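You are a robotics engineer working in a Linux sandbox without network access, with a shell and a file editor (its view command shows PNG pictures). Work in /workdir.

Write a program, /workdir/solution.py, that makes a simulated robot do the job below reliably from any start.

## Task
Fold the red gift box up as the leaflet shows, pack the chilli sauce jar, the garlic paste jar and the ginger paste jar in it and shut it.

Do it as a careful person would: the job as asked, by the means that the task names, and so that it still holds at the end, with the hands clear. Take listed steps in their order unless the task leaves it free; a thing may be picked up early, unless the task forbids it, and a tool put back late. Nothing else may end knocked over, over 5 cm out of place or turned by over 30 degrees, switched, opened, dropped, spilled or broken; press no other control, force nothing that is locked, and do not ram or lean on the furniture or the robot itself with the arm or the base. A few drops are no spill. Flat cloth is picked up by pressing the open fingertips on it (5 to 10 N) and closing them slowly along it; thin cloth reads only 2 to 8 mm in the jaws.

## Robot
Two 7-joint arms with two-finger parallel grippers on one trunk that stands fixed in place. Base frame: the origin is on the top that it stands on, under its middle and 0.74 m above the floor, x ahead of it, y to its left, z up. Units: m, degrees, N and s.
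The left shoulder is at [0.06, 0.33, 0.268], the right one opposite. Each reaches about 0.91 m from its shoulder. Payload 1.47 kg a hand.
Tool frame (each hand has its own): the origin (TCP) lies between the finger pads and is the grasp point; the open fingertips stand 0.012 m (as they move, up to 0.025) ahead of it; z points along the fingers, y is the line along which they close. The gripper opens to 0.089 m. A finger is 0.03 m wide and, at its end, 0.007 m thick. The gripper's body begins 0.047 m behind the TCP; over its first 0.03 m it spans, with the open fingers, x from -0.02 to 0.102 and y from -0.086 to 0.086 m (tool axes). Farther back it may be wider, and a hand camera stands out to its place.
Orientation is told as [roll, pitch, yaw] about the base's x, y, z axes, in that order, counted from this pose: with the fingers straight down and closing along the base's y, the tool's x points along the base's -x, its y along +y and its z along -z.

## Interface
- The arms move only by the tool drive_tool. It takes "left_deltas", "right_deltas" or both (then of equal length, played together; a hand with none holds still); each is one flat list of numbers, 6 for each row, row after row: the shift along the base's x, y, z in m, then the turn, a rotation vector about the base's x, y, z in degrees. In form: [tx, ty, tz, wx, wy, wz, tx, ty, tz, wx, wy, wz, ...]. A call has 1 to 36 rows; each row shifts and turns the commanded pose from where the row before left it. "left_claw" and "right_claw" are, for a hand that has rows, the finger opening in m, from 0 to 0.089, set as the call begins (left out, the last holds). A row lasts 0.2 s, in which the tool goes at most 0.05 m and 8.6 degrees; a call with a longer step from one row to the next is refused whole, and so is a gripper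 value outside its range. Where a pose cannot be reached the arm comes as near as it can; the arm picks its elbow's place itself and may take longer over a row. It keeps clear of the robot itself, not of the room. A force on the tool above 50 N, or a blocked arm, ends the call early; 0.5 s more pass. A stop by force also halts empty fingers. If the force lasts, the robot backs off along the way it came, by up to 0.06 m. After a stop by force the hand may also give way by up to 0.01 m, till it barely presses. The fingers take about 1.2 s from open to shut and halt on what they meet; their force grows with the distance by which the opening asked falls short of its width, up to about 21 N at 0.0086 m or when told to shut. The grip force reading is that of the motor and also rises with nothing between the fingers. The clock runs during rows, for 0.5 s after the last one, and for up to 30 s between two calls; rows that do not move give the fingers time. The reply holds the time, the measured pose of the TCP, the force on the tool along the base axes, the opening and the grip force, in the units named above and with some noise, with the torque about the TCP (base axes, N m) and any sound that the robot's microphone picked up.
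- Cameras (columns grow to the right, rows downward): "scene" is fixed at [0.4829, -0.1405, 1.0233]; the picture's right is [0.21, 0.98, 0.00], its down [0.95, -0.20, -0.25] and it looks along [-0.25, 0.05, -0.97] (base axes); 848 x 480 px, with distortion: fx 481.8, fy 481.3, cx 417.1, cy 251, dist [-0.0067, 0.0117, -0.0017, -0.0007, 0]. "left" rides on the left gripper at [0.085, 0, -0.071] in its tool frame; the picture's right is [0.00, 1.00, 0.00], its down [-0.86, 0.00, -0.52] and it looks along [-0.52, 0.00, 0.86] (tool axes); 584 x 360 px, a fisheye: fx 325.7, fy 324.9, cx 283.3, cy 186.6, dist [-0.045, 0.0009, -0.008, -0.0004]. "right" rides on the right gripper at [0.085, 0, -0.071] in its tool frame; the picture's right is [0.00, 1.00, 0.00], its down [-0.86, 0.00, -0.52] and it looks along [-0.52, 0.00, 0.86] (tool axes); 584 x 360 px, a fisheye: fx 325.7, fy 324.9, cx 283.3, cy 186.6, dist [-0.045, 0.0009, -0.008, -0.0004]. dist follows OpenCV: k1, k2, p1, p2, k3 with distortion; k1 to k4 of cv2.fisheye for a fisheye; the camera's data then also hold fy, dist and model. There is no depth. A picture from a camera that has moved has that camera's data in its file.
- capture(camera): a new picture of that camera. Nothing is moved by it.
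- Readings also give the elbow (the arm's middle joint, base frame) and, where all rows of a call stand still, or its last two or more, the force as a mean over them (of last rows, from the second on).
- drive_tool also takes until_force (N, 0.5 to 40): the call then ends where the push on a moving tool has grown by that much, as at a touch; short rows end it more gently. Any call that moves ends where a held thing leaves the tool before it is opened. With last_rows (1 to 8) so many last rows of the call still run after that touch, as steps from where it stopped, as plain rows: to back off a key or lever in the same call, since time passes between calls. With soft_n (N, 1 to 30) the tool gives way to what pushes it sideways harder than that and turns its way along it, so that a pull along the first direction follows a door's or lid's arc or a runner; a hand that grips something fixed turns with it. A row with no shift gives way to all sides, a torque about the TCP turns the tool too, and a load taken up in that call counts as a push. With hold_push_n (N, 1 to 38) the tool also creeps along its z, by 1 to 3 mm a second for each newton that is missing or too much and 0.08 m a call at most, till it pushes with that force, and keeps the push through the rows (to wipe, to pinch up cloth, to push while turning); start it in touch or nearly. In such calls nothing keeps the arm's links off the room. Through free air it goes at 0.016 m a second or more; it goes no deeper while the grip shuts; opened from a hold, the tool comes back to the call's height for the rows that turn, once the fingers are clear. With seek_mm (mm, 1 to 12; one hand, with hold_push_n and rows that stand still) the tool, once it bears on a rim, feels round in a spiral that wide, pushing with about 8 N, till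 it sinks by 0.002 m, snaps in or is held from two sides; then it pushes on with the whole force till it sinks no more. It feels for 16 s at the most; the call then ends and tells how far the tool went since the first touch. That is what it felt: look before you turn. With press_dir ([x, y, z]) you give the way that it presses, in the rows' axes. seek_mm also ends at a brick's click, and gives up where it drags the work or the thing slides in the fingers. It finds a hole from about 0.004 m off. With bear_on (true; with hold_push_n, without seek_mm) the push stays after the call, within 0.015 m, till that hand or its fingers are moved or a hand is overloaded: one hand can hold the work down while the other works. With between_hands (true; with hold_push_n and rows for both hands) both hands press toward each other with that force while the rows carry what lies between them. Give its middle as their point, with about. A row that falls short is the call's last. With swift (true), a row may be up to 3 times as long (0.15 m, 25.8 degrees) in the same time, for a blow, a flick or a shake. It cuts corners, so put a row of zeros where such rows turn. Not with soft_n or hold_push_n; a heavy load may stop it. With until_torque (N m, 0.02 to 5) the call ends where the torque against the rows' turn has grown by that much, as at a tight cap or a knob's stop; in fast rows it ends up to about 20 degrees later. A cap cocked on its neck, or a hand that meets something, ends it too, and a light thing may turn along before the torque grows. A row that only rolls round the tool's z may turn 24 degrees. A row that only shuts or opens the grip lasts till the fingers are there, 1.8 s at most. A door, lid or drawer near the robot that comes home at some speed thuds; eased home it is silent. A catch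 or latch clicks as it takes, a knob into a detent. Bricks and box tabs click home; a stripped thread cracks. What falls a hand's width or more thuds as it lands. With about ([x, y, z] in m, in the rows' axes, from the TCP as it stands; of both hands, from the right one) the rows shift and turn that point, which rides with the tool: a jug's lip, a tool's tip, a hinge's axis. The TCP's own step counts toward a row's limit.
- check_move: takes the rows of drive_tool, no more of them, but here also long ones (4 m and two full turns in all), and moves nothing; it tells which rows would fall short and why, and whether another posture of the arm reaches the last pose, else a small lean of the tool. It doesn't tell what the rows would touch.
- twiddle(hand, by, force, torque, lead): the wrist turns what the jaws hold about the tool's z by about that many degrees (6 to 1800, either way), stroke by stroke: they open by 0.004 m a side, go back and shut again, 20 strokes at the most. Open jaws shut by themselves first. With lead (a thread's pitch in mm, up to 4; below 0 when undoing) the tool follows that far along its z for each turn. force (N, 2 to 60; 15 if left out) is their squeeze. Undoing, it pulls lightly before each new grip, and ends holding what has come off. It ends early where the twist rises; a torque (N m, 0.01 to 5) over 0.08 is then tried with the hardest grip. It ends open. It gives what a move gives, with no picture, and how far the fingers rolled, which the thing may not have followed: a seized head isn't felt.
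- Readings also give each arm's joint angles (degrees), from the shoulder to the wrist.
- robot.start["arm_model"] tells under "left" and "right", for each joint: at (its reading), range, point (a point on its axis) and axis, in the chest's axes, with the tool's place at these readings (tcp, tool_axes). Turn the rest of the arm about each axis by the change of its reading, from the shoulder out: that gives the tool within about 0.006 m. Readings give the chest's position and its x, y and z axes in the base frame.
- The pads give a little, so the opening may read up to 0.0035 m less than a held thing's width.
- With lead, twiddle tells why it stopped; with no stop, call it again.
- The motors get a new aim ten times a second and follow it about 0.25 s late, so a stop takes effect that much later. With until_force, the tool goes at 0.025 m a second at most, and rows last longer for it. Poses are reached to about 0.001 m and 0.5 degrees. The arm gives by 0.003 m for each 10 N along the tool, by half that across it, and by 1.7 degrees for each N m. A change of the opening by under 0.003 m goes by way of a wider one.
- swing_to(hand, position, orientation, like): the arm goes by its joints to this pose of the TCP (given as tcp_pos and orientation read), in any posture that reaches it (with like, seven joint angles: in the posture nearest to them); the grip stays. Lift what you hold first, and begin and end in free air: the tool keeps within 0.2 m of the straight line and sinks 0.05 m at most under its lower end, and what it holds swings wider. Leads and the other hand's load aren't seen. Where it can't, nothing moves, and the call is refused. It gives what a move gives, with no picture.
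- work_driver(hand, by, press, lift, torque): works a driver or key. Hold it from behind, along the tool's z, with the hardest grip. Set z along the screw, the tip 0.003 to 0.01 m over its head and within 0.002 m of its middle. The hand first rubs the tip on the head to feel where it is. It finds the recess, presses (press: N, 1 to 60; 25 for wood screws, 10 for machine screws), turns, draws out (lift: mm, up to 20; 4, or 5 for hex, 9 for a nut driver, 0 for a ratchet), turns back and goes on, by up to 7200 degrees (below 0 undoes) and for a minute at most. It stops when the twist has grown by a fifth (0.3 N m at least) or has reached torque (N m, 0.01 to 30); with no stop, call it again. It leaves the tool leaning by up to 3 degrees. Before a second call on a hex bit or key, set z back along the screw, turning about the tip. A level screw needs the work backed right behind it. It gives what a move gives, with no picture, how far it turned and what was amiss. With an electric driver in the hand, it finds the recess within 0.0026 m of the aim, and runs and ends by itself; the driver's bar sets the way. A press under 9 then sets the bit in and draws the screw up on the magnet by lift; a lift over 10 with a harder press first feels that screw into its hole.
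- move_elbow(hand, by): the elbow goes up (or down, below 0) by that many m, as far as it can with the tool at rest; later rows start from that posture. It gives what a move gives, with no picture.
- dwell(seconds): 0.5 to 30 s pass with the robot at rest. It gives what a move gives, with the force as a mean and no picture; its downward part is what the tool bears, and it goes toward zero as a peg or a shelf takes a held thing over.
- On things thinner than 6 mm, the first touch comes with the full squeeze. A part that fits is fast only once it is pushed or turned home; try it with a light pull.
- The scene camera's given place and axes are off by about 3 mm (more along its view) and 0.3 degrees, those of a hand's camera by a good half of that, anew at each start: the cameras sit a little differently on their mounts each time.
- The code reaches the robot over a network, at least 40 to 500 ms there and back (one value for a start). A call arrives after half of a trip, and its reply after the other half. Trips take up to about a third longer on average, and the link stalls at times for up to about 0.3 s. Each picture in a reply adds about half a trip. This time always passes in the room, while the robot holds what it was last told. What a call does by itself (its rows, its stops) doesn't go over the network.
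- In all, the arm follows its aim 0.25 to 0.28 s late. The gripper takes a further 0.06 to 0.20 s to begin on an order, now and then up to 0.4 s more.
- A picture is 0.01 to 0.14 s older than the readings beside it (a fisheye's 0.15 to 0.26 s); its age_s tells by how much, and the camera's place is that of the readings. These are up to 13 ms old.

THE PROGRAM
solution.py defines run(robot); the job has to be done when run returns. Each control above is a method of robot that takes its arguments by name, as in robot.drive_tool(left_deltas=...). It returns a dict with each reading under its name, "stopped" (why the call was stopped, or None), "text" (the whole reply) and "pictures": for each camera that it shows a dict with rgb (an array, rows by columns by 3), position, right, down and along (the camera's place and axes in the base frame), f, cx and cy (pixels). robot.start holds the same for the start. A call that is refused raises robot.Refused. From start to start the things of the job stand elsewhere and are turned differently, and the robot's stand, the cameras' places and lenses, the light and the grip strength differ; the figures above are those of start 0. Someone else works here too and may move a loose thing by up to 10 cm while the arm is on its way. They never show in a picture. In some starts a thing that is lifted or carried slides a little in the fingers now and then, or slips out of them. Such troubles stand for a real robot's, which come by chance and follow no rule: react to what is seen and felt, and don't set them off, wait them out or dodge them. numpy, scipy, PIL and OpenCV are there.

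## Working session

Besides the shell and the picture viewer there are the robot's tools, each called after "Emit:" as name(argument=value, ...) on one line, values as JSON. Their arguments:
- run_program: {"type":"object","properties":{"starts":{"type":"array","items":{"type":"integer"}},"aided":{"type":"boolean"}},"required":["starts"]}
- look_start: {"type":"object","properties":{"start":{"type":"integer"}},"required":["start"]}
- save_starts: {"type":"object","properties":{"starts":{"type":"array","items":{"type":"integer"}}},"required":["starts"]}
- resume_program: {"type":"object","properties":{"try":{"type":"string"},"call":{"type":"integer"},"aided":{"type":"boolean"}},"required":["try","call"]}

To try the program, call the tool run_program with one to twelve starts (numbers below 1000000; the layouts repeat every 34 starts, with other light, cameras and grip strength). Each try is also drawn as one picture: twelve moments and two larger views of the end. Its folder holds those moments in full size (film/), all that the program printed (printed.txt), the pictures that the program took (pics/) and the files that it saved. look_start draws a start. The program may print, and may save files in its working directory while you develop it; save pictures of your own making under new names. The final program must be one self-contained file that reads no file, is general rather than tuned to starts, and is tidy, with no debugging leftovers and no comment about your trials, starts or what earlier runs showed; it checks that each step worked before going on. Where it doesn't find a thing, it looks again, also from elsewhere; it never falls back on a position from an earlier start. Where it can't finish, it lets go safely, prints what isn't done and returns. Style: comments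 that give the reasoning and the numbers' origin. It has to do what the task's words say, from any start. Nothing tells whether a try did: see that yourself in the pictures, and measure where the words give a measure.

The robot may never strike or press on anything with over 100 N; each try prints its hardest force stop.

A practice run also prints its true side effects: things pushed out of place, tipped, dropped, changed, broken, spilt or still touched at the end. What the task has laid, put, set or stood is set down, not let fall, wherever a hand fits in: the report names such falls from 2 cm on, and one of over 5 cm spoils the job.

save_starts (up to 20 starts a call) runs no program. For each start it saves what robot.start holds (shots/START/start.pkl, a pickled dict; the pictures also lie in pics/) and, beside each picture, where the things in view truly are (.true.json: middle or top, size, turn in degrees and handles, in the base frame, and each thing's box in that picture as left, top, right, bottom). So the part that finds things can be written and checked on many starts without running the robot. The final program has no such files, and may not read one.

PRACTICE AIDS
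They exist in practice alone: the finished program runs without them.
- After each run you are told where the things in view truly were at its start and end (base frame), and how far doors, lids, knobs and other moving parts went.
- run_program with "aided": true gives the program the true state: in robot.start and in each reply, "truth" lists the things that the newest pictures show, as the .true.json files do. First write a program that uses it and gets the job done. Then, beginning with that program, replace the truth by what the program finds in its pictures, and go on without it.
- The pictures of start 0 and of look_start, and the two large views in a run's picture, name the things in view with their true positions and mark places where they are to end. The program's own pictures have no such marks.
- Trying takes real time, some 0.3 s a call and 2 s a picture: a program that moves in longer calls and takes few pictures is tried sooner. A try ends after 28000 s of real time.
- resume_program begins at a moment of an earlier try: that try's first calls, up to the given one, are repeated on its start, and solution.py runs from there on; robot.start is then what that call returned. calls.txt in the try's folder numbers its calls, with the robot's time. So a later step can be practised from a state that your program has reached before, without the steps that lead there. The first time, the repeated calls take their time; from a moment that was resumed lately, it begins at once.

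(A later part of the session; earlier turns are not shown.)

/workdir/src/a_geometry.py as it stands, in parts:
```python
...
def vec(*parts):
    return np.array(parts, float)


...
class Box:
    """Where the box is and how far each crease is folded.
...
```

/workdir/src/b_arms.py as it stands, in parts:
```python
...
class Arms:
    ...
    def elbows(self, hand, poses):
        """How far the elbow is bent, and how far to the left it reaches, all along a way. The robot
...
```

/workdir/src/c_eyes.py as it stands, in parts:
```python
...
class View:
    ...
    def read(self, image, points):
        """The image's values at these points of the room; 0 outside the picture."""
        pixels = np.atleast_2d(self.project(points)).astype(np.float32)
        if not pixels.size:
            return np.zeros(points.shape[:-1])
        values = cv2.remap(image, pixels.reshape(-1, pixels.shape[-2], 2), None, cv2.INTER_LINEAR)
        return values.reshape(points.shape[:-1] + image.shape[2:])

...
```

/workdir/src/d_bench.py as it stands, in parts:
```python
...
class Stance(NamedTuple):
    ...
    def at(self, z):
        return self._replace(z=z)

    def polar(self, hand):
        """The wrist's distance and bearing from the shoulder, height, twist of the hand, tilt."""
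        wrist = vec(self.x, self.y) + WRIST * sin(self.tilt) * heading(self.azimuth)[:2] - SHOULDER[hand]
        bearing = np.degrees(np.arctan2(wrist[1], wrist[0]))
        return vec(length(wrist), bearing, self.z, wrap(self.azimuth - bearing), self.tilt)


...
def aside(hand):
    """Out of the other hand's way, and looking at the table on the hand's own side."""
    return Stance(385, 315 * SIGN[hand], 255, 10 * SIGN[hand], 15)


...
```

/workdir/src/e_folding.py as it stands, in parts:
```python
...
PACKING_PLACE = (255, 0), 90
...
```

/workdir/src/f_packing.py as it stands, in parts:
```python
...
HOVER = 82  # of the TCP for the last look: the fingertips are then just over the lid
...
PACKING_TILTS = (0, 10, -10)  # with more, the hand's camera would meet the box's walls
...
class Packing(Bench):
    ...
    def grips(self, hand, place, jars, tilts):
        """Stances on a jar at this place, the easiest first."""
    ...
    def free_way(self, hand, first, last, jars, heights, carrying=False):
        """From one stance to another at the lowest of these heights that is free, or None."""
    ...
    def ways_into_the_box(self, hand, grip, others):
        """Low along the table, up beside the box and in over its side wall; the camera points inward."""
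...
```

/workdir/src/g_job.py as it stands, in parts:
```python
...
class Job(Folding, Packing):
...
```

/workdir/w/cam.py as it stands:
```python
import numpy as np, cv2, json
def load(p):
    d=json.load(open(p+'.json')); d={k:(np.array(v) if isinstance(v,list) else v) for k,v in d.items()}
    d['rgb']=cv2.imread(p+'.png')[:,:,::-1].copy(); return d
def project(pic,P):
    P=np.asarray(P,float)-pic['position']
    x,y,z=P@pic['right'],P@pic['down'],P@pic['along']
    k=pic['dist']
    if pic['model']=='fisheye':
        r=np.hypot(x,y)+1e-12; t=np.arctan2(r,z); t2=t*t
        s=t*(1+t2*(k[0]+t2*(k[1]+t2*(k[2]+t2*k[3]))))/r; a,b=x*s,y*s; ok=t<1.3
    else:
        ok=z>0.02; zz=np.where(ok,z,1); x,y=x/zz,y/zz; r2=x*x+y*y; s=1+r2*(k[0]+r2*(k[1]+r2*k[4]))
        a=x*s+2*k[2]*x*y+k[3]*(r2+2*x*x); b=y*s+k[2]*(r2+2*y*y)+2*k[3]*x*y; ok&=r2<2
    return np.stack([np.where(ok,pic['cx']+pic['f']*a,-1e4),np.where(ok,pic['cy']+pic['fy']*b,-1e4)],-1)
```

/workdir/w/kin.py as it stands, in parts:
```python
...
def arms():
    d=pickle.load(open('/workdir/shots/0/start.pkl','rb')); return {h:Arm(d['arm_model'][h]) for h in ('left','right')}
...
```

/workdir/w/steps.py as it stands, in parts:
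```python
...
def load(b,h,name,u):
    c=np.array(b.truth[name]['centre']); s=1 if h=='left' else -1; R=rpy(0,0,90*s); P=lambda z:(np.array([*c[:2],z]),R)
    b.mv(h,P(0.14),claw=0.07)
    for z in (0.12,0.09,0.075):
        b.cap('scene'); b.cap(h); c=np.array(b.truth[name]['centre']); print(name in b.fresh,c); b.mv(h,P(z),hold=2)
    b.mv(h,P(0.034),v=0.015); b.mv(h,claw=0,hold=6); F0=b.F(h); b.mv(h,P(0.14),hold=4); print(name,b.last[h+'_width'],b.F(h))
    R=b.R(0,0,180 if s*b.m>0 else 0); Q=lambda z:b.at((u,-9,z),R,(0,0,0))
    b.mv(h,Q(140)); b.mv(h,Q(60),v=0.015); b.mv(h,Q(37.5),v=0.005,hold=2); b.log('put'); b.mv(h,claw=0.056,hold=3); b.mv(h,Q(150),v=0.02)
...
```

```bash
cd /workdir && cat src/e_folding.py
```

```text
# ------------------------------------------------------------------------------------------------
# Folding
# ------------------------------------------------------------------------------------------------
# The box is worked on at x = 245 to 280, where both arms are at ease and its middle stays over a
# table that ends 300 ahead of the robot. Its lid points at the robot: yaw 90.

BACK_WALL_X = 345  # far enough out that the flat lid is clear of the robot's post
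OVERFOLD_X = 282
PACKING_PLACE = (255, 0), 90
FRONT_UP = 48  # from this angle on, open jaws get round the front wall from above
EAR_IN = 70  # from this angle on, the rising side wall pushes an ear the rest of its way


def ear_place(side):
    """The worker's side is turned forward, so that its hand can lean out behind the back ear."""
    return (265, 30 * side), 90 + 25 * side


def side_place(side):
    return (248, 20 * side), 90 + 12 * side


class Folding(Bench):
    """The leaflet's steps. Each begins and ends with both hands clear of the box."""

    def pin(self, hand, u, v, axes, force, z=3.0, held=False):
        """Hold the flat card down with shut fingers."""
        z += finger_depth(axes, UP)
        self.arms.go(hand, self.box.put((u, v, z + 9), axes), jaws=0, hold=2)
        if not held:
            self.check_box_is_still_there()
        self.arms.go(hand, self.box.put((u, v, z - 2), axes), step=3, hold=2)
        self.arms.press(hand, self.box.way(force))

    def unpin(self, hand, height):
        """Ease the push off first, so that the card is not flicked away."""
        pose = Pose(self.arms.pose(hand).place, self.arms.aim[hand].axes)
        self.arms.go(hand, pose.shifted(4 * UP), pose.drawn_back(height))

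    def pin_floor(self, hand):
        # Leaning forward keeps the wrist off the raised lid.
        box, axes = self.box, self.box.lean(5, -15)
        self.arms.go(hand, box.put((62, -30, 130), axes), box.put((62, 0, 90), axes), jaws=0)
        self.pin(hand, 62, 20, axes, (0, 0, 22), z=7)

    def take_hold(self, hand, above, grip, what, thickness, jaws=44):
        """Come down over an upright wall with open jaws and shut them on it."""
        self.arms.go(hand, *above, jaws=jaws, hold=2)
        self.check_box_is_still_there()
        if not self.arms.go(hand, grip, step=15, touch=10):
            raise Trouble(f"a finger landed on the {what}")
        self.arms.pinch(hand, thickness - 2, thickness + 4, what)

    def slide_box(self, hand, centre, yaw):
        """The hand that holds the box slides it over the table."""
        box, pose = self.box, self.arms.aim[hand]
        shift, turn = vec(*centre, 0) - box.centre, wrap(yaw - box.yaw)
        count = int(max(2, abs(turn) / 4))
        self.arms.go(hand, *[pose.turned(UP * turn * t, box.centre).shifted(shift * t)
                             for t in between(0, 1, count)], step=12, hold=1)
        box.centre, box.yaw = vec(*centre, 0), yaw

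    # --- front and back wall ---------------------------------------------------------------------

    def raise_front_wall(self):
        """No finger gets under the flat card, so the wall is first lifted by friction on its cut edge."""
        box, arms = self.box, self.arms
        # The hand on whose side the blank lies works at its front; the other reaches over and pins it.
        worker, helper = box.face(1 if box.centre[1] < 30 else -1)
        pinning = box.lean(8, 5, camera=180)
        arms.move({worker: [box.put((-90, -160, 120), box.lean(0, 0))],
                   helper: [box.put((12, 28, 70), pinning)]}, jaws={worker: 0, helper: 0})
        # The pin leans against the push to come, and stands in line with it.
        self.pin(helper, 12, 28, pinning, (0, 6, 30))
        if box.folds["front"] < 13:
            self.lift_front_edge(worker, max(box.folds["front"], 0))

        def finger(v, z, lean):
            return box.put((-35, v, z), box.lean(0, -lean), FAR_EDGE)

        # On from below to 105 degrees, from where the wall springs back to 56 and can be gripped.
        arms.go(worker, finger(-140, 50, 8), finger(-135, 6, 8), step=15)
        arms.go(worker, finger(-121, 6, 8), finger(-112, 19, 10), finger(-98, 33, 12), finger(-75, 45, 12),
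                finger(-41, 48, 22), step=7, hold=2)
        arms.go(worker, finger(-115, 60, 12), step=15)
        self.unpin(helper, 90)
        box.folds["front"] = 56

    def lift_front_edge(self, hand, start):
        # The crease needs up to 4.5 N at the edge; at a friction of 0.5, a push of 13 N carries that.
        box, arms, push = self.box, self.arms, 13.0

        def outward(angle):
            return vec(0, -cos(angle), sin(angle))

        def finger(angle, squeeze, z):
            # At u = 17 the finger is beside the wall's thumb notch.
            place = vec(17, -WALL_HINGE, z - WALL * sin(start)) + (WALL - squeeze) * outward(angle)
            return box.put(place, box.lean(0, 0), FAR_EDGE)

        def height():
            return box.place_of(arms.pose(hand), FAR_EDGE)[2]

        squeeze = -9.0
        arms.go(hand, finger(start, squeeze, 25))
        arms.go(hand, finger(start, squeeze, 2), step=10, hold=2)
        z, felt = np.clip(2 - height(), -2, 2), 0.0
        for _ in range(16):
            squeeze += min(4 if squeeze < -3 else 2.5, max(0.8, (push - felt) / 3))
            arms.go(hand, finger(start, squeeze, z), hold=2)
            force = box.axes.T @ arms.force(hand)
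            felt = -force[1] - 0.5 * max(force[2], 0)  # less what may be friction on the table
            if felt > push - 1.5 and height() < 1.3:
                break
            # The fingertip rises as it is loaded, and would ride over the 3 mm edge.
            if height() > 0.6:
                z -= 0.7 * height()
            elif force[2] > 2.5:
                z += 0.2 * force[2]
        for angle in start + vec(11, 22, 33, 42):
            arms.go(hand, *[finger(angle - 11 + a, squeeze, z) for a in between(0, 11, 3)], hold=2)
            felt = arms.force(hand) @ box.way(outward(angle))
            if felt < 3:
                if angle < 40:
                    raise Trouble("the finger slipped off the front wall's edge")
                break
            squeeze += 0.3 * (push - felt)
        arms.go(hand, finger(angle, -22, z), step=10)

    def front_wall_grip(self, wall, floor=0.0, above=0.0):
        """Fingertips 25 up the front wall, which stands at `wall` while the floor is lifted."""
        wall += max(0, floor - 40) / 4
        hinge = vec(-45, WALL_HINGE * (1 - 2 * cos(floor)), HALF_CARD + 2 * WALL_HINGE * sin(floor))
        return self.box.put(hinge + (25 + above) * vec(0, -cos(wall), sin(wall)),
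                            self.box.lean(0, wall - 90, camera=0))

    def raise_back_wall(self):
        """The back wall's crease is broken the other way round: it is pinned and the floor lifted."""
        box, arms = self.box, self.arms
        if box.folds["front"] < FRONT_UP:
            self.raise_front_wall()
            self.watch(["front"])
        # The right hand is the worker: behind the lid an elbow swings far out, and the left has no room.
        worker, helper = box.face(1)
        wall = 68  # between the sprung wall's angle and upright
        arms.go(helper, Stance(360, 275, 240, -60, 0).pose, jaws=0)
        self.take_hold(worker, [self.front_wall_grip(wall, above=90), self.front_wall_grip(wall, above=55)],
                       self.front_wall_grip(wall), "front wall", 3)
        self.slide_box(worker, (BACK_WALL_X, 40), 90)
        pinning = box.lean(0, 17, camera=180)
        arms.go(helper, box.put((20, 106, 60), pinning))
        self.pin(helper, 20, 106, pinning, (0, 0, 18), held=True)
        arms.go(worker, *[self.front_wall_grip(wall, floor) for floor in between(0, 88, 15)], step=12, hold=2)
        arms.go(worker, *[self.front_wall_grip(wall, floor) for floor in between(88, 46, 7)], step=12, hold=2)
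        self.unpin(helper, 40)
        arms.go(helper, Pose(vec(300, 250, 220), box.lean(0, 0)))
        box.folds["back"] = 46
        arms.go(worker, *[self.front_wall_grip(wall, floor) for floor in between(46, 0, 6)], step=12)
        self.slide_box(worker, (OVERFOLD_X, 40), 90)
        # The leaning lid nearly tips the blank over backwards, so it is pinned before it is let go.
        self.pin_side_flap(helper, held=True)
        arms.go(worker, jaws=40, hold=3)
        arms.go(worker, self.front_wall_grip(wall, above=70))
        self.push_back_wall_over(worker)
        self.unpin(helper, 110)

    def pin_side_flap(self, hand, held=False):
        axes = self.box.lean(5, -5)
        self.arms.go(hand, self.box.put((208, 30, 60), axes), jaws=0)
        self.pin(hand, 208, 30, axes, (0, 0, 25), held=held)

    def overfold_back_wall(self):
        worker, helper = self.box.face(1)
        self.pin_side_flap(helper)
        self.push_back_wall_over(worker)
        self.unpin(helper, 110)

    def push_back_wall_over(self, hand):
        """Push on the lid's wing while the wall is steep, then slide down onto the wall itself."""
        box, arms, axes = self.box, self.arms, self.box.lean(-4, 0)

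        def behind_wing(angle, reach, u=-132, by=(0, 0, 0)):
            return box.put(on_wall(1, angle, u, reach) + by, axes, NEAR_EDGE)

        def on_back(angle, gap):
            return box.put(on_wall(1, angle, -40, 54, gap), box.lean(0, 5, camera=0))

        arms.go(hand, box.put((-150, -40, 200), axes), box.put((-215, 60, 200), axes),
                box.put((-190, 170, 190), axes), jaws=0)
        arms.go(hand, behind_wing(35, 156, by=(0, 12, 45)), behind_wing(35, 156, by=(0, 12, -22)), step=15)
        arms.go(hand, *[behind_wing(angle, 156, by=-UP * np.interp(angle, [35, 50, 90], [22, 18, 15]))
                        for angle in np.linspace(35, 90, 10)],
                *[behind_wing(angle, 141, np.interp(angle, [90, 130], [-132, -115]))
                  for angle in np.linspace(90, 140, 9)], step=15, hold=2)
        way_in = [box.put(on_wall(1, 139, -80, 125, 6), box.lean(0, 0, camera=-45)),
                  box.put(on_wall(1, 138, -50, 90, 4), box.lean(0, 5, camera=0))]
        arms.go(hand, *way_in, on_back(137, 3), step=10, hold=2)
        self.crush(hand, lambda angle: on_back(angle, 2), TIP, 30)
        arms.go(hand, on_back(150, 3), *reversed(way_in),
                box.put(on_wall(1, 138, -120, 141, 3), axes, NEAR_EDGE), step=10)
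        arms.go(hand, *[behind_wing(angle, 141) for angle in np.linspace(130, 70, 7)],
                behind_wing(70, 141, -185), box.put((-190, -100, 170), axes), step=15)
        box.folds.update({"back": 80, "back ear-": -10, "back ear+": -10})

    def crush(self, hand, pose_at, part, height):
        """Past 134 degrees a wall's ears bear on the side flaps. Push on to 150, told by the
        fingertip's height: the wall then stays at about 80, and the ears are not bent far back."""
        angle = 146
        for _ in range(8):
            self.arms.go(hand, pose_at(angle), step=3, hold=2)
            too_high = self.box.place_of(self.arms.pose(hand), part)[2] - height
            if too_high < 0.8 or length(self.arms.force(hand)) > 32:
                return
            angle += np.clip(2 * too_high, 2, 9)

    def overfold_front_wall(self):
        box, arms = self.box, self.arms
        worker, helper = box.face(1)
        axes = box.lean(-8, -15)

        def on_front(angle):
            return box.put(on_wall(-1, angle, -62, 54), axes, FAR_EDGE)

        self.pin_floor(helper)
        arms.go(worker, box.put((-62, -140, 120), axes), box.put((-62, -140, 12), axes), jaws=0)
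        arms.go(worker, box.put((-62, -108, 20), axes, FAR_EDGE), box.put((-62, -78, 42), axes, FAR_EDGE),
                *map(on_front, (100, 115, 130)), step=12, hold=2)
        self.crush(worker, on_front, FAR_EDGE, 29)
        arms.go(worker, *map(on_front, (150, 130, 110, 90, 70)), box.put((-62, -120, 100), axes), step=12)
        self.unpin(helper, 110)
        box.folds.update({"front": 80, "front ear-": -10, "front ear+": -10})

    # --- ears ------------------------------------------------------------------------------------

    def move_by_front_wall(self, centre, yaw):
        box, arms = self.box, self.arms
        hand, _ = box.face(1)
        via = box.put((-120, -90, 130), box.lean(0, -5, camera=-45))
        self.take_hold(hand, [via, self.front_wall_grip(86, above=70)], self.front_wall_grip(86), "front wall", 3)
        self.slide_box(hand, centre, yaw)
        arms.go(hand, jaws=40, hold=3)
        arms.go(hand, self.front_wall_grip(86, above=80), box.put((-130, -90, 140), box.lean(0, -5)))

    def fold_ears(self, side):
        """Sweep the ears of one side flat against their walls, so that they stay at 90."""
        box = self.box
        centre, yaw = ear_place(side)
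        if length(box.centre[:2] - centre) > 15 or abs(wrap(box.yaw - yaw)) > 5:
            self.move_by_front_wall(centre, yaw)
            self.watch()
        worker, helper = box.face(side)
        self.pin_floor(helper)
        # The back ear goes first, as the finger's way to it leads past the front ear's place.
        for end, name in ((1, box.near("back ear")), (-1, box.near("front ear"))):
            if box.folds[name] < EAR_IN:
                self.sweep_ear(worker, end)
                box.folds[name] = 92
        if worker == "right":
            self.set_back_wall_upright(worker)
        self.unpin(helper, 110)

    def ear_pose(self, end, angle):
        """A fingertip on the ear's outer face, leaning so that the hand clears walls and lid."""
        box = self.box
        if end > 0:
            axes = box.lean(-np.interp(angle, [45, 120, 165], [42, 22, 12]),
                            -np.interp(angle, [30, 90, 130, 165], [0, 14, 18, 22]))
        else:
            axes = box.lean(-np.interp(angle, [0, 70, 110, 165], [10, 22, 22, 12]),
                            -np.interp(angle, [0, 60, 120], [12, 6, 0]))
        along, normal = vec(-cos(angle), -end * sin(angle), 0), vec(-sin(angle), end * cos(angle), 0)
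        reach = np.interp(angle, [20, 70, 120, 160], [43, 37, 35, 49])
        return box.put(vec(-EAR_HINGE, end * WALL_HINGE, 14) + reach * along
                       + (HALF_CARD + finger_depth(axes, box.way(normal))) * normal, axes)

    def sweep_ear(self, hand, end):
        box, arms = self.box, self.arms
        start = self.ear_pose(end, 0).shifted(box.way((0, 33 * end, 0)))
        if end > 0:
            arms.go(hand, box.put((-200, -10, 100), start.axes), box.put((-200, 100, 70), start.axes), jaws=0)
            arms.go(hand, start.shifted(box.way((-30, 0, 20))), start, step=15)
        else:
            arms.go(hand, start.shifted(75 * UP), jaws=0)
            arms.go(hand, start, step=15)
        arms.go(hand, *[self.ear_pose(end, angle) for angle in np.linspace(0, 173, 14)], step=12, hold=2)
        arms.go(hand, *[self.ear_pose(end, angle) for angle in between(173, 80, 6)], step=12)
        arms.go(hand, arms.aim[hand].shifted(box.way((-45, 0, 70))))

    def set_back_wall_upright(self, hand):
        """Under 84 degrees the back ear's top corner stands proud and jams the ridge over it."""
        box, arms, axes = self.box, self.arms, self.box.lean(-4, 0)

        def behind_wing(angle, u):
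            return box.put(on_wall(1, angle, u, 141), axes, NEAR_EDGE)

        arms.go(hand, box.put((-190, 0, 170), axes), behind_wing(65, -190), behind_wing(65, -125), jaws=0)
        arms.go(hand, behind_wing(80, -125), behind_wing(98, -125), step=10, hold=2)
        arms.go(hand, behind_wing(76, -125), step=10)
        arms.go(hand, behind_wing(72, -190), box.put((-230, 0, 150), axes))
        box.folds["back"] = 84

    # --- side walls ------------------------------------------------------------------------------

    def hold_side_wall(self, hand, v, z):
        """Pinch the finished side wall at +u, three layers of card; leaning forward, off the lid."""
        def grip(above):
            return self.box.put((95, v - above / 2, z + above), self.box.lean(0, -35))

        self.take_hold(hand, [grip(120), grip(92 - z)], grip(0), "side wall", 9, jaws=36)

    def let_go_of_wall(self, hand):
        self.arms.go(hand, jaws=32, hold=4)
        self.arms.go(hand, self.arms.aim[hand].drawn_back(85))

    def fold_side(self, side):
        """Raise the side flap, roll it in over the ears and push its tabs into the floor's slots."""
        box, arms = self.box, self.arms
        worker, helper = box.face(side)
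        other_side_done = -side in self.latched
        if other_side_done:
            self.hold_side_wall(helper, v=2, z=28)
        else:
            def grip(above):
                return box.put((68, -57.5 - 0.03 * above, 48 + above), box.lean(0, -2, camera=0), TCP)

            self.take_hold(helper, [box.put((100, -90, 130), box.lean(0, -5, camera=-70)), grip(55)],
                           grip(0), "front wall", 3)
        self.slide_box(helper, *side_place(side))
        self.look()
        self.raise_side_flap(worker, helper, 100 if other_side_done else SIDE_END)
        if self.roll_in(worker):
            self.latched.add(side)
            box.folds.update({box.near("outer"): 90, box.near("ridge"): 81, box.near("inner"): 99})
        self.let_go_of_wall(worker)
        arms.go(worker, box.put((-190, -70, 170), box.lean(0, -5)))
        if other_side_done:
            self.slide_box(helper, *PACKING_PLACE)
        self.let_go_of_wall(helper)

    def raise_side_flap(self, worker, helper, pivot):
        """The helper tips the box about u = pivot till the flap's end is 36 up; a finger goes under it."""
        box, arms = self.box, self.arms
        inner_face = vec(0, 6.5 * self.inner_finger(), TIP[2])

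        def finger(place, lean):
            return box.put(place, box.lean(-lean, -5), inner_face)

        def under_flap(angle, reach, lean):
            return finger((-SIDE_HINGE - reach * cos(angle) - HALF_CARD * sin(angle), -3,
                           HALF_CARD + reach * sin(angle) - HALF_CARD * cos(angle)), lean)

        level = arms.aim[helper]
        tipping = np.cross(box.way((-1, 0, 0)), UP) * np.degrees(36 / (pivot + SIDE_END))
        arms.move({worker: [finger((-262, -3, 120), 28), finger((-255, -3, 40), 28)],
                   helper: [level, level.turned(tipping, box.point((pivot, 0, 0)))]}, jaws={worker: 0})
        arms.go(worker, finger((-248, -3, 10), 28), finger((-226, -3, 10), 28), step=12)
        arms.move({worker: [under_flap(13, 126, 28)], helper: [level.shifted(-UP)]}, step=8)
        arms.go(worker, *[under_flap(*where) for where in (
            (25, 124, 28), (40, 122, 28), (55, 120, 26), (67, 117, 22), (79, 114, 16), (91, 112, 10))],
            step=12, hold=2)

    def inner_finger(self):
        """The sign of the tool's y axis at the worker's finger that is nearer the box."""
        return np.sign(self.box.lean(0, 0)[:, 1] @ self.box.way((1, 0, 0)))

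    def roll_in(self, hand):
        """Fold the inner wall over and down; returns whether both tabs clicked home."""
        box, arms = self.box, self.arms
        edge = vec(14.5, 0, 24)

        def pushing_over(angle, reach, out, forward):
            """Jaws open by 50, the outside of the inner finger on the inner wall."""
            place = (-SIDE_HINGE + reach * sin(angle) - HALF_CARD * cos(angle), 10,
                     WALL + HALF_CARD + reach * cos(angle) + HALF_CARD * sin(angle))
            return box.put(place, box.lean(-out, -forward), vec(14.5, 31.5 * self.inner_finger(), 22.8))

        def astride(u, z):
            # Leaning 25 forward, the palm will meet the ridge over the middle of the wall.
            return box.put((u, 10, z), box.lean(0, -25), edge)

        arms.go(hand, pushing_over(15, 44, 15, 8), jaws=50, hold=4)
        arms.go(hand, *[pushing_over(*where) for where in (
            (30, 44, 15, 12), (45, 44, 12, 16), (60, 44, 8, 20), (75, 46, 4, 25))], step=8)
        # The outer finger now stays on the outer wall, and the inner one follows the inner wall's arc.
        for angle, reach in ((0, 42), (30, 43), (48, 46), (63, 51)):
            width = 8.2 + reach * cos(angle) + HALF_CARD * sin(angle)
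            z = 68.5 - reach * sin(angle) + HALF_CARD * cos(angle)
            arms.go(hand, astride(-100.7 + width / 2, z), jaws=width, step=5, hold=2)
        clicks = arms.clicks
        # The hand rises as the jaws shut: that lets the tabs ride over the floor to their slots.
        for u, z, width in ((-90, 27, 17), (-94, 33, 8), (-95, 36, 0)):
            arms.go(hand, astride(u, z), jaws=width, step=1, hold=2)
            if arms.width(hand) < 13:
                break
        for push in (22, 28, 32):
            # The palm presses the ridge flat; loose jaws only guide, tight ones would take the push.
            arms.go(hand, astride(-95, 12), jaws=11.5, step=4, hold=2)
            for z in (7, 4.5, 2.5, 0.5, -1.5, -3, -4.5, -6):
                if arms.clicks >= clicks + 2 or arms.force(hand)[2] > push:
                    break
                arms.go(hand, astride(-95, z), step=3, hold=2)
            arms.go(hand, jaws=0, hold=6)
            arms.go(hand, astride(-95, box.place_of(arms.pose(hand), edge)[2] + 0.5), step=2, hold=2)
            if arms.clicks >= clicks + 2:
                return True
        return False

    # --- lid -------------------------------------------------------------------------------------

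    def crease_tuck_flap(self):
        """Grip the flap and turn it to 112. It stays at 60, with spring enough to hold the lid shut."""
        box, arms = self.box, self.arms
        worker, helper = box.face(1)

        def grip(lid, flap, above=0):
            along = vec(0, -sin(flap), cos(flap))
            return box.put(on_lid(lid, -40, LID, back_wall=85) + along * (16 + above),
                           tool_axes(box.way(along), box.way((-1, 0, 0))))

        self.hold_side_wall(helper, v=20, z=50)  # behind and above the jars
        self.slide_box(helper, *PACKING_PLACE)
        arms.go(worker, box.put((-170, -20, 270), box.lean(0, -5, camera=-135)), grip(-5, -5, 65), jaws=64)
        if not arms.go(worker, grip(-5, -5), step=15, touch=6):
            raise Trouble("a finger landed on the tuck flap")
        arms.pinch(worker, 1, 7, "tuck flap")
        arms.go(worker, *[grip(*angles) for angles in between((-5, -5), (-20, 95), 8)], step=12, hold=2)
        arms.go(worker, *[grip(*angles) for angles in between((-20, 95), (5, 65), 3)], step=12)
        box.folds["flap"] = 60
        arms.go(worker, jaws=35, hold=3)
        arms.go(worker, grip(5, 65, 70), box.put((-150, -40, 220), box.lean(0, -15, camera=-130)))
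        self.let_go_of_wall(helper)

    def wing_grips(self, wing, lid, jaws_at=None, above=0.0, lean=30.0, back_wall=84.0):
        """Both hands' poses on their wings; they come down along the lid, leaning clear of the flap."""
        box, poses = self.box, {}
        up_the_lid, off_the_lid = vec(0, -sin(lid), cos(lid)), vec(0, -cos(lid), -sin(lid))
        for hand, end in zip(box.face(1), (-1, 1)):
            along, across = (vec(end * cos(angle), 0, 0) + off_the_lid * sin(angle)
                             for angle in (wing, jaws_at or wing))
            top = up_the_lid * cos(lean) + across * sin(lean)
            place = on_lid(lid, end * WING_HINGE, 68, back_wall=back_wall) + 36 * along + above * top
            poses[hand] = box.put(place, tool_axes(box.way(top), box.way(across)))
        return poses

    def move_both(self, pairs, **options):
        return self.arms.move({hand: [pair[hand] for pair in pairs] for hand in SIGN}, **options)

    def shut_lid(self):
        self.lead_wings_in()
        self.lead_flap_in()
        self.press_lid_down()

    def lead_wings_in(self):
        """Sprung wings would land on the side walls, so both are held square while the lid tilts."""
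        box = self.box
        worker, helper = box.face(1)
        via = {worker: box.put((-150, -40, 200), box.lean(0, -20, camera=-110)),
               helper: box.put((150, -40, 200), box.lean(0, -20, camera=-70))}
        # The jaws come already turned by 42, which spares the wrists; shutting, they turn the wings.
        self.move_both([via, self.wing_grips(0, -3, jaws_at=42, above=50)], jaws=dict.fromkeys(SIGN, 60), hold=2)
        self.check_box_is_still_there()
        self.move_both([self.wing_grips(0, -3, jaws_at=42)], step=15)
        self.move_both([self.wing_grips(38, -3, jaws_at=42)], jaws=dict.fromkeys(SIGN, 0), step=3, hold=3)
        if not all(1 < self.arms.width(hand) < 7 for hand in SIGN):
            raise Trouble("a wing is not in the jaws")
        self.move_both([self.wing_grips(wing, lid, lean=lean, back_wall=wall) for wing, lid, lean, wall
                        in np.linspace((42, -3, 30, 84), (92, 5, 35, 87), 5)], step=12)
        self.move_both([self.wing_grips(92, lid, lean=lean, back_wall=87)
                        for lid, lean in between((5, 35), (46, 30), 9)], step=8, hold=2)
        box.folds.update({"back": 88, "lid": 44, "wing-": 88, "wing+": 88})

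    def finger_on_lid(self, tilt, gap=0.0):
        box = self.box
        axes = box.lean(np.interp(tilt, [65, 85], [25, 8]), np.interp(tilt, [45, 90], [10, -5]))
        depth = finger_depth(axes, box.way((0, cos(tilt), sin(tilt))))
        return box.put(on_lid(tilt, 52, 88, -HALF_CARD - gap - depth), axes)

    def fork(self, tilt, flap, above=0.0):
        """Pose and opening of jaws that stand astride the fold of lid and flap, 41 down either."""
        half = (180 - flap) / 2
        top = vec(0, -sin(tilt - half), cos(tilt - half))
        place = on_lid(tilt, -38, LID) + top * (HALF_CARD / sin(half) - 41 * cos(half) + above)
        axes = tool_axes(self.box.way(top), self.box.way((-1, 0, 0)))
        return self.box.put(place, axes, vec(0, 0, 22)), 2 * 41 * sin(half)

    def lead_flap_in(self):
        """The flap has to be bent past 102 to get inside the front wall; a fork does that without
        pushing the box away. A finger keeps the lid from springing up while the hands change."""
        box, arms = self.box, self.arms
        worker, helper = box.face(1)
        arms.go(helper, jaws=16, hold=3)
        arms.go(helper, arms.aim[helper].drawn_back(70), step=15)
        arms.go(helper, box.put((150, -70, 190), box.lean(10, -30)),
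                box.put((100, 10, 200), self.finger_on_lid(45).axes), self.finger_on_lid(45, 25), jaws=0)
        arms.go(helper, self.finger_on_lid(45), step=8)
        arms.go(worker, jaws=16, hold=3)
        arms.go(worker, arms.aim[worker].drawn_back(70), step=15)
        arms.go(worker, box.put((-130, -80, 200), box.lean(0, -25, camera=-120)), self.fork(45, 60, 55)[0], jaws=76)
        for tilt, flap in ((45, 60), (46, 78), (47, 92), (49, 103), (52, 114)):
            pose, width = self.fork(tilt, flap)
            arms.go(worker, pose, jaws=width, step=8, hold=2)
        self.move_both([{worker: self.fork(tilt, 114)[0], helper: self.finger_on_lid(tilt)} for tilt in (58, 65)],
                       step=5, hold=2)
        arms.go(worker, jaws=65, hold=3)
        arms.go(worker, self.fork(65, 114, 60)[0], box.put((-170, -30, 220), box.lean(0, -10, camera=-140)))
        box.folds.update({"back": 90, "lid": 64, "flap": 102})

    def press_lid_down(self):
        """Friction of wings and flap keeps the lid where it is put; 3 N move it, more means a jam."""
        box, arms = self.box, self.arms
        _, hand = box.face(1)
        for tilt in (72, 80, 86, 90, 93):
            arms.go(hand, self.finger_on_lid(tilt), step=5, hold=2)
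            if arms.force(hand)[2] > 12:
                break
        arms.go(hand, arms.aim[hand].drawn_back(20), step=4)
        arms.go(hand, arms.aim[hand].drawn_back(60))
        box.folds.update({"lid": 90, "flap": 89})
```

```bash
cd /workdir && cat w/plan_test.py w/dev.py build.py tr.sh last.sh
```

```text
import sys,pickle,time,glob; sys.path.insert(0,'/workdir/w')
from truth import truth
from cam import load
exec(''.join(open(f).read() for f in sorted(glob.glob('/workdir/src/*.py'))))
class R:
    start=pickle.load(open('/workdir/shots/0/start.pkl','rb')); Refused=KeyError
    def check_move(**k): return {'text':''}
WALL={2:533,23:530,0:581,3:578,12:631,27:631,19:728,7:773,14:773}
for n in ([int(a) for a in sys.argv[1:]] or range(34)):
    T=truth(n); b=T['red gift box']; job=Job(R); job.box=Box(np.array(b['centre'][:2])*1000,b['yaw'])
    job.note_jars([np.array(x['centre'][:2])*1000 for k,x in T.items() if k.endswith('jar')])
    job.left_wall=WALL.get(n,max(530,max(j[1] for j in job.jars)+220))
    job.arms.reading=dict(R.start); job.arms.reading.update({'left_joint angles':[-24,-18,22,127,8,84,8],'right_joint angles':[12,-17,-10,128,0,84,13]})
    out=[]; t=time.time()
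    for it in range(6):
        aw=job.awkward_jars()
        if not aw: break
        for jar in aw:
            p=job.plan(jar,ALL_TILTS,job.ways_to_a_spare_place)
            if p:
                g=p[1][-1]; e=p[2][-1]; out.append(f"{p[0][0]}({g.x:.0f},{g.y:.0f} az{g.azimuth:.0f} t{g.tilt:.0f})>({e.x:.0f},{e.y:.0f})")
                job.jars=[j if j is not jar else vec(e.x,e.y) for j in job.jars]; break
        else:
            out.append('FAIL '+str([(j.round().tolist(),[len(job.grips(h,j,[o for o in job.jars if o is not j],ALL_TILTS)) for h in SIGN]) for j in aw])); break
    job.latched={1,-1}; job.box=Box(*PACKING_PLACE)
    for it in range(5):
        if not job.jars: break
        for jar in sorted(job.jars,key=lambda j:-j[0]):
            p=job.plan(jar,PACKING_TILTS,job.ways_into_the_box)
            if p:
                g=p[1][-1]; e=p[2][-1]; out.append(f"P{p[0][0]}t{g.tilt:.0f}")
                job.jars=[j for j in job.jars if j is not jar]; job.packed.append((job.box.axes.T@(vec(e.x,e.y,0)-job.box.centre))[:2]); break
        else: out.append('PACKFAIL '+str(np.round(job.jars).tolist())); break
    print(n,job.left_wall,*out,f'{time.time()-t:.1f}s',flush=True)

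# ======================= development harness (never part of the final file) =======================
import pickle, base64, json, zlib, copy, time as _time
TN={'front wall':'front','back wall':'back','lid':'lid','tuck flap':'flap'}
for _s,_e in (('left','-'),('right','+')):
    for _a,_b in (('front ear','front ear'),('back ear','back ear'),('lid wing','wing'),('outer wall','outer'),('wall top','ridge'),('inner wall','inner')): TN[_s+' '+_a]=_b+_e
class Spy:
    def __init__(s,r): s.r=r; s.start=r.start; s.Refused=r.Refused; s.truth={}; s.fresh={}; s.shots=[]; s.t=0; s.n=0; s.fmax=0; s.ymax=0
    def __getattr__(s,k):
        def f(**kw):
            o=getattr(s.r,k)(**kw); s.n+=1
            if 'time_s' in o: s.t=o['time_s']
            if 'left_elbow' in o: s.last=o; P,X,_=s.job.arms.skeleton('left',np.array(o['left_joint angles'])); s.ymax=max(s.ymax,(P[3,1]+130*abs(X[3,1])+58*length(X[3,[0,2]]))/1000)
            if k=='capture':
                t={x['name'].replace('red gift box ',''):x for x in o.get('truth') or []}; s.truth.update(t); s.fresh.update(t)
                s.shots.append((kw['camera'],int(o['pictures'][kw['camera']]['rgb'].sum())))
            elif k!='check_move':
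                s.fresh={}
                import sys; fr=sys._getframe(1); names=[]
                while fr and len(names)<3:
                    if fr.f_code.co_name not in ('move','go','note','<lambda>','carry_out','run','move_both'): names.append(fr.f_code.co_name)
                    fr=fr.f_back
                with open('trace.txt','a') as tf: tf.write(f"{s.n} {s.t:.0f} {'<'.join(names[:2])} "+' '.join(h[0].upper()+('*' if h+'_deltas' in kw else ' ')+','.join(f'{x*1000:.0f}' for x in o[h+'_tcp_pos'])+' F'+','.join(f'{x:.0f}' for x in o.get(h+'_mean force',o[h+'_wrist_force']))+f" w{o[h+'_width']*1000:.1f}" for h in SIGN)+f" ey{o['left_elbow'][1]*1000:.0f},{o['right_elbow'][1]*1000:.0f} {(o['stopped'] or '')[:60]} |{o['left_joint angles']}{o['right_joint angles']}\n")
                if o.get('stopped') and 'until_force' not in kw and 'held thing' not in o['stopped']: print('  STOP',s.t,o['stopped'][:90])
                for l in o['text'].split('\n'):
                    if l.startswith('heard'): print('  **',l,s.t)
            return o
        return f
def true_box(t):
    if 'red gift box' not in t: return None
    loc={'left outer wall':(-98.3,0),'right outer wall':(98.3,0),'front wall':(0,-56.5),'back wall':(0,56.5)}
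    A=[(0,0)]; W=[t['red gift box']['centre'][:2]]
    for k in loc:
        if k in t: A.append(loc[k]); W.append(t[k]['pivot'][:2])
    A=np.array(A,float)@[1,1j]; W=np.array(W)@[1000,1000j]
    a=np.angle(((W-W.mean())*np.conj(A-A.mean())).sum()+8000*np.exp(1j*np.radians(t['red gift box']['yaw'])))
    c=(W-A*np.exp(1j*a)).mean(); return vec(c.real,c.imag,0),float(np.degrees(a))
def true_folds(t): return {TN[k]:x['now'] for k,x in t.items() if k in TN and 'now' in x}
def short(f): return ' '.join(f"{''.join(w[0] for w in k.rstrip('+-').split())+k[-1]*(k[-1] in '+-') if k!='flap' else 'tf'}={v:.0f}" for k,v in sorted(f.items()) if abs(v)>1.5)
def install(job,spy):
    E=job.eyes; look0=E.look; recs=[]
    def look(*a,**k):
        n=len(spy.shots); v=look0(*a,**k)
        with open('looks.pkl','ab') as f: pickle.dump(dict(t=spy.t,tag=getattr(job,'tag',''),shots=spy.shots[n:],truth=dict(spy.fresh),reading={k:x for k,x in job.arms.reading.items() if k not in ('pictures','text','truth')},folds=dict(job.box.folds) if job.box else None,box=(job.box.centre,job.box.yaw) if job.box else None),f)
        return v
    E.look=look; fit0=E.fit
    def fit(*a,**k): E.last=fit0(*a,**k); return E.last
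    E.fit=fit
    if USE_TRUTH:
        def locate(box,views,unsure=()):
            tb=true_box(spy.fresh) or true_box(spy.truth); box.centre,box.yaw=tb; box.folds.update(true_folds(spy.fresh))
            if 'lid' not in spy.fresh and box.folds['wing-']>80 and 'lid' in unsure: box.folds['lid']=90
            return True
        E.locate=locate; E.calibrate=lambda *a:None
        E.has_moved=lambda box,views:bool(true_box(spy.fresh)) and length(true_box(spy.fresh)[0]-box.centre)>8
        def find_jars(views,near=None):
            J=[vec(*x['centre'][:2])*1000 for k,x in spy.truth.items() if k.endswith('jar')]
            return J if near is None else sorted(J,key=lambda j:length(j-near))[:1]
        E.find_jars=find_jars
def report(job,spy,tag):
    b=job.box; tb=true_box(spy.fresh); tf=true_folds(spy.fresh)
    err='' if not tb else ' err %.1f %.1f %.2f'%(*(b.centre-tb[0])[:2],b.yaw-tb[1])
    est={k:b.folds[k] for k in b.folds if not tf or (k in tf and abs(tf[k]-b.folds[k])>4)}
    print(f"[{spy.t:.0f}s] {tag}: box {b.centre[0]:.0f},{b.centre[1]:.0f},{b.yaw:.0f}{'' if USE_TRUTH else err} {short(tf)}{' | est '+short(est) if est and not USE_TRUTH else ''} ey{spy.ymax:.2f}",flush=True); spy.ymax=0
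def mark(job,spy,name):
    job.arms.note(spy.dwell(seconds=0.5))
    st={k:v for k,v in job.__dict__.items() if k not in ('arms','eyes','views','box')}
    ey={k:v for k,v in job.eyes.__dict__.items() if k not in ('robot','arms') and not callable(v)}
    blob=base64.b64encode(zlib.compress(pickle.dumps((st,job.box.__dict__,ey,{h:tuple(p) for h,p in job.arms.aim.items()},spy.truth,spy.start['arm_model'])))).decode()
    with open('marks.txt','a') as f: f.write(json.dumps([name,spy.t,blob])+'\n')
def run(robot):
    spy=Spy(robot); first=0
    if RESUME:
        st,bx,ey,aim,spy.truth,spy.start['arm_model']=pickle.loads(zlib.decompress(base64.b64decode(RESUME[2])))
    job=spy.job=Job(spy); install(job,spy); steps=job.steps()
    if RESUME:
        job.__dict__.update(st); job.box=Box((0,0),0); job.box.__dict__.update(bx); job.eyes.__dict__.update(ey); job.arms.aim={h:Pose(*p) for h,p in aim.items()}; first=int(RESUME[0])
    else:
        job.tag='survey'; job.survey(); report(job,spy,'survey'); print('jars',np.round(job.jars).astype(int).tolist(),'wall',job.left_wall)
    if 'HOOK' in globals(): HOOK(job,spy)
    try:
        for i in range(first,min(LAST+1,len(steps))):
            job.tag=str(i); mark(job,spy,str(i)); job.carry_out(steps[i]); report(job,spy,f'{i} {steps[i].what}')
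            if steps[i].with_jars: print('  jars',np.round(job.jars).astype(int).tolist(),np.round(job.packed).astype(int).tolist())
    except (Unfinished,Trouble,robot.Refused) as e:
        report(job,spy,f'FAILED at {i}: {e}'); job.get_clear()
    print('calls',spy.n,'cpu',round(_time.process_time()))
#!/usr/bin/env python3
# build.py final | build.py [truth] [last=N] [from=RUN:STEP] [hook=file]
import sys,glob,json,os,py_compile
src=''.join(open(f).read() for f in sorted(glob.glob('/workdir/src/*.py'))); a=dict((x.split('=')+[1])[:2] for x in sys.argv[1:])
if 'final' not in a:
    R=None
    if 'from' in a:
        r,k=a['from'].split(':'); d=sorted(glob.glob(f'/workdir/runs/{r}*'))[0]
        R=[m for m in map(json.loads,open(d+'/marks.txt')) if m[0]==k][-1]
        c=min((c for c in (l.split() for l in open(d+'/calls.txt')) if c[3]=='dwell'),key=lambda c:abs(float(c[1])-R[1])); print('try',d[9:],'call',c[0])
    src+=open('/workdir/w/dev.py').read()+(open(a['hook']).read() if 'hook' in a else '')+f"\nUSE_TRUTH={'truth' in a}; LAST={a.get('last',99)}; RESUME={R!r}\n"
open('/workdir/solution.py','w').write(src); py_compile.compile('/workdir/solution.py',doraise=True)
#!/bin/bash
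# tr.sh run t0 t1 [grep]
d=$(ls -d /workdir/runs/$1* | head -1)
awk -v a=$2 -v b=$3 '$2>=a && $2<=b' $d/trace.txt | grep -E "${4:-.}" | cut -d'|' -f1${J:+,2} | cut -d' ' -f2-
#!/bin/bash
d=$(ls -d /workdir/runs/* | tail -1); head -${1:-40} $d/printed.txt | cut -c1-${2:-200}
```

```bash
cd /workdir
cat > w/pt2.py <<'E'
import sys,pickle,time,glob; sys.path.insert(0,'/workdir/w')
exec(''.join(open(f).read() for f in sorted(glob.glob('/workdir/src/*.py'))))
class R:
    start=pickle.load(open('/workdir/shots/0/start.pkl','rb')); Refused=KeyError
    def check_move(**k): return {'text':''}
print(R.start['arm_model']['left']['range'])
for jar in [(171,-427),(195,440),(187,428),(226,-364),(136,468),(234,-360),(188,-426),(268,345),(200,345),(255,415),(268,380),(205,385),(268,485),(215,500)]:
    job=Job(R); job.latched={1,-1}; job.box=Box(*PACKING_PLACE); jar=vec(*jar); job.jars=[jar]; job.left_wall=max(530,jar[1]+160)
    job.arms.reading=dict(R.start); job.arms.reading.update({'left_joint angles':[-24,-18,22,127,8,84,8],'right_joint angles':[12,-17,-10,128,0,84,13]})
    hand='left' if jar[1]>0 else 'right'
    out=[]
    for grip in job.grips(hand,jar,[],PACKING_TILTS)[:5]:
        way_to = job.free_way(hand, aside(hand), grip.at(HOVER), job.jars, (130, 200, 275))
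        w=next(job.ways_into_the_box(hand,grip,[]),None)
        if not way_to or not w: out.append('noway'); continue
        e1=np.array(list(job.arms.elbows(hand,[s.pose for s in way_to+[grip]])))
        e=np.array(list(job.arms.elbows(hand,[s.pose for s in way_to+[grip]+w])))
        out.append(f"az{grip.azimuth} t{grip.tilt} r{grip.polar(hand)[0]:.0f} j4 {e1[:,0].max():.0f}/{e[:,0].max():.0f} y{e[:,1].max():.0f}")
    print(jar,' | '.join(out))
E
python3 w/pt2.py
```

```text
[[-175.0, 175.0], [-116.0, 118.0], [-175.0, 175.0], [-3.0, 181.0], [-175.0, 175.0], [-95.0, 178.0], [-175.0, 175.0]]
[ 171. -427.] az315 t10 r190 j4 183/183 y-122 | az330 t10 r190 j4 183/183 y-121 | az300 t10 r189 j4 184/184 y-108 | az345 t10 r187 j4 184/184 y-121
[195. 440.] az45 t10 r217 j4 179/179 y472 | az30 t10 r217 j4 179/179 y472 | az60 t10 r215 j4 180/180 y471 | az15 t10 r214 j4 180/180 y474 | az0 t10 r209 j4 181/181 y475
[187. 428.] az45 t10 r203 j4 182/182 y473 | az30 t10 r203 j4 182/182 y474 | az60 t10 r201 j4 182/182 y472 | az15 t10 r201 j4 182/182 y475 | az0 t10 r196 j4 183/183 y477
[ 226. -364.] az345 t10 r212 j4 180/180 y-125 | az0 t10 r212 j4 180/180 y-124 | az330 t10 r211 j4 180/180 y-125 | az15 t10 r209 j4 180/180 y-124 | az315 t10 r207 j4 181/181 y-125
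[136. 468.] az60 t10 r200 j4 182/182 y480 | az45 t10 r199 j4 183/183 y481 | az30 t10 r196 j4 183/183 y482 | az75 t10 r199 j4 183/183 y479 | az90 t10 r196 j4 183/183 y479
[ 234. -360.] az345 t10 r219 j4 178/178 y-125 | az0 t10 r219 j4 178/178 y-125 | az330 t10 r217 j4 179/179 y-125 | az15 t10 r216 j4 179/179 y-125 | az315 t10 r213 j4 180/180 y-125
[ 188. -426.] az330 t10 r203 j4 181/181 y-122 | az315 t10 r203 j4 181/181 y-123 | az345 t10 r200 j4 181/181 y-122 | az300 t10 r200 j4 182/182 y-123 | az0 t10 r196 j4 182/182 y-121
[268. 345.] az0 t10 r251 j4 172/172 y461 | az15 t10 r251 j4 172/172 y460 | az345 t10 r249 j4 173/173 y462 | az30 t10 r248 j4 173/173 y459 | az330 t10 r245 j4 174/174 y463
[200. 345.] 
[255. 415.] az30 t10 r255 j4 172/172 y464 | az15 t10 r255 j4 172/172 y465 | az45 t10 r253 j4 172/172 y463 | az0 t10 r253 j4 172/172 y466 | az60 t10 r249 j4 173/173 y462
[268. 380.] az15 t10 r257 j4 171/171 y462 | az0 t10 r256 j4 172/172 y463 | az30 t10 r255 j4 172/172 y461 | az345 t10 r252 j4 172/172 y464 | az45 t10 r252 j4 172/172 y460
[205. 385.] az15 t10 r198 j4 183/183 y470 | az30 t10 r198 j4 183/183 y469 | az0 t10 r196 j4 183/183 y471 | az45 t10 r195 j4 183/183 y468 | az345 t10 r192 j4 184/184 y473
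[268. 485.] az30 t0 r259 j4 171/172 y491 | az45 t0 r259 j4 171/172 y490 | az15 t0 r259 j4 171/172 y492 | az60 t0 r259 j4 171/171 y490 | az0 t0 r259 j4 171/172 y492
[215. 500.] az45 t0 r230 j4 177/177 y501 | az60 t0 r230 j4 177/177 y500 | az30 t0 r230 j4 177/177 y502 | az75 t0 r230 j4 177/177 y499 | az15 t0 r230 j4 177/177 y503
```

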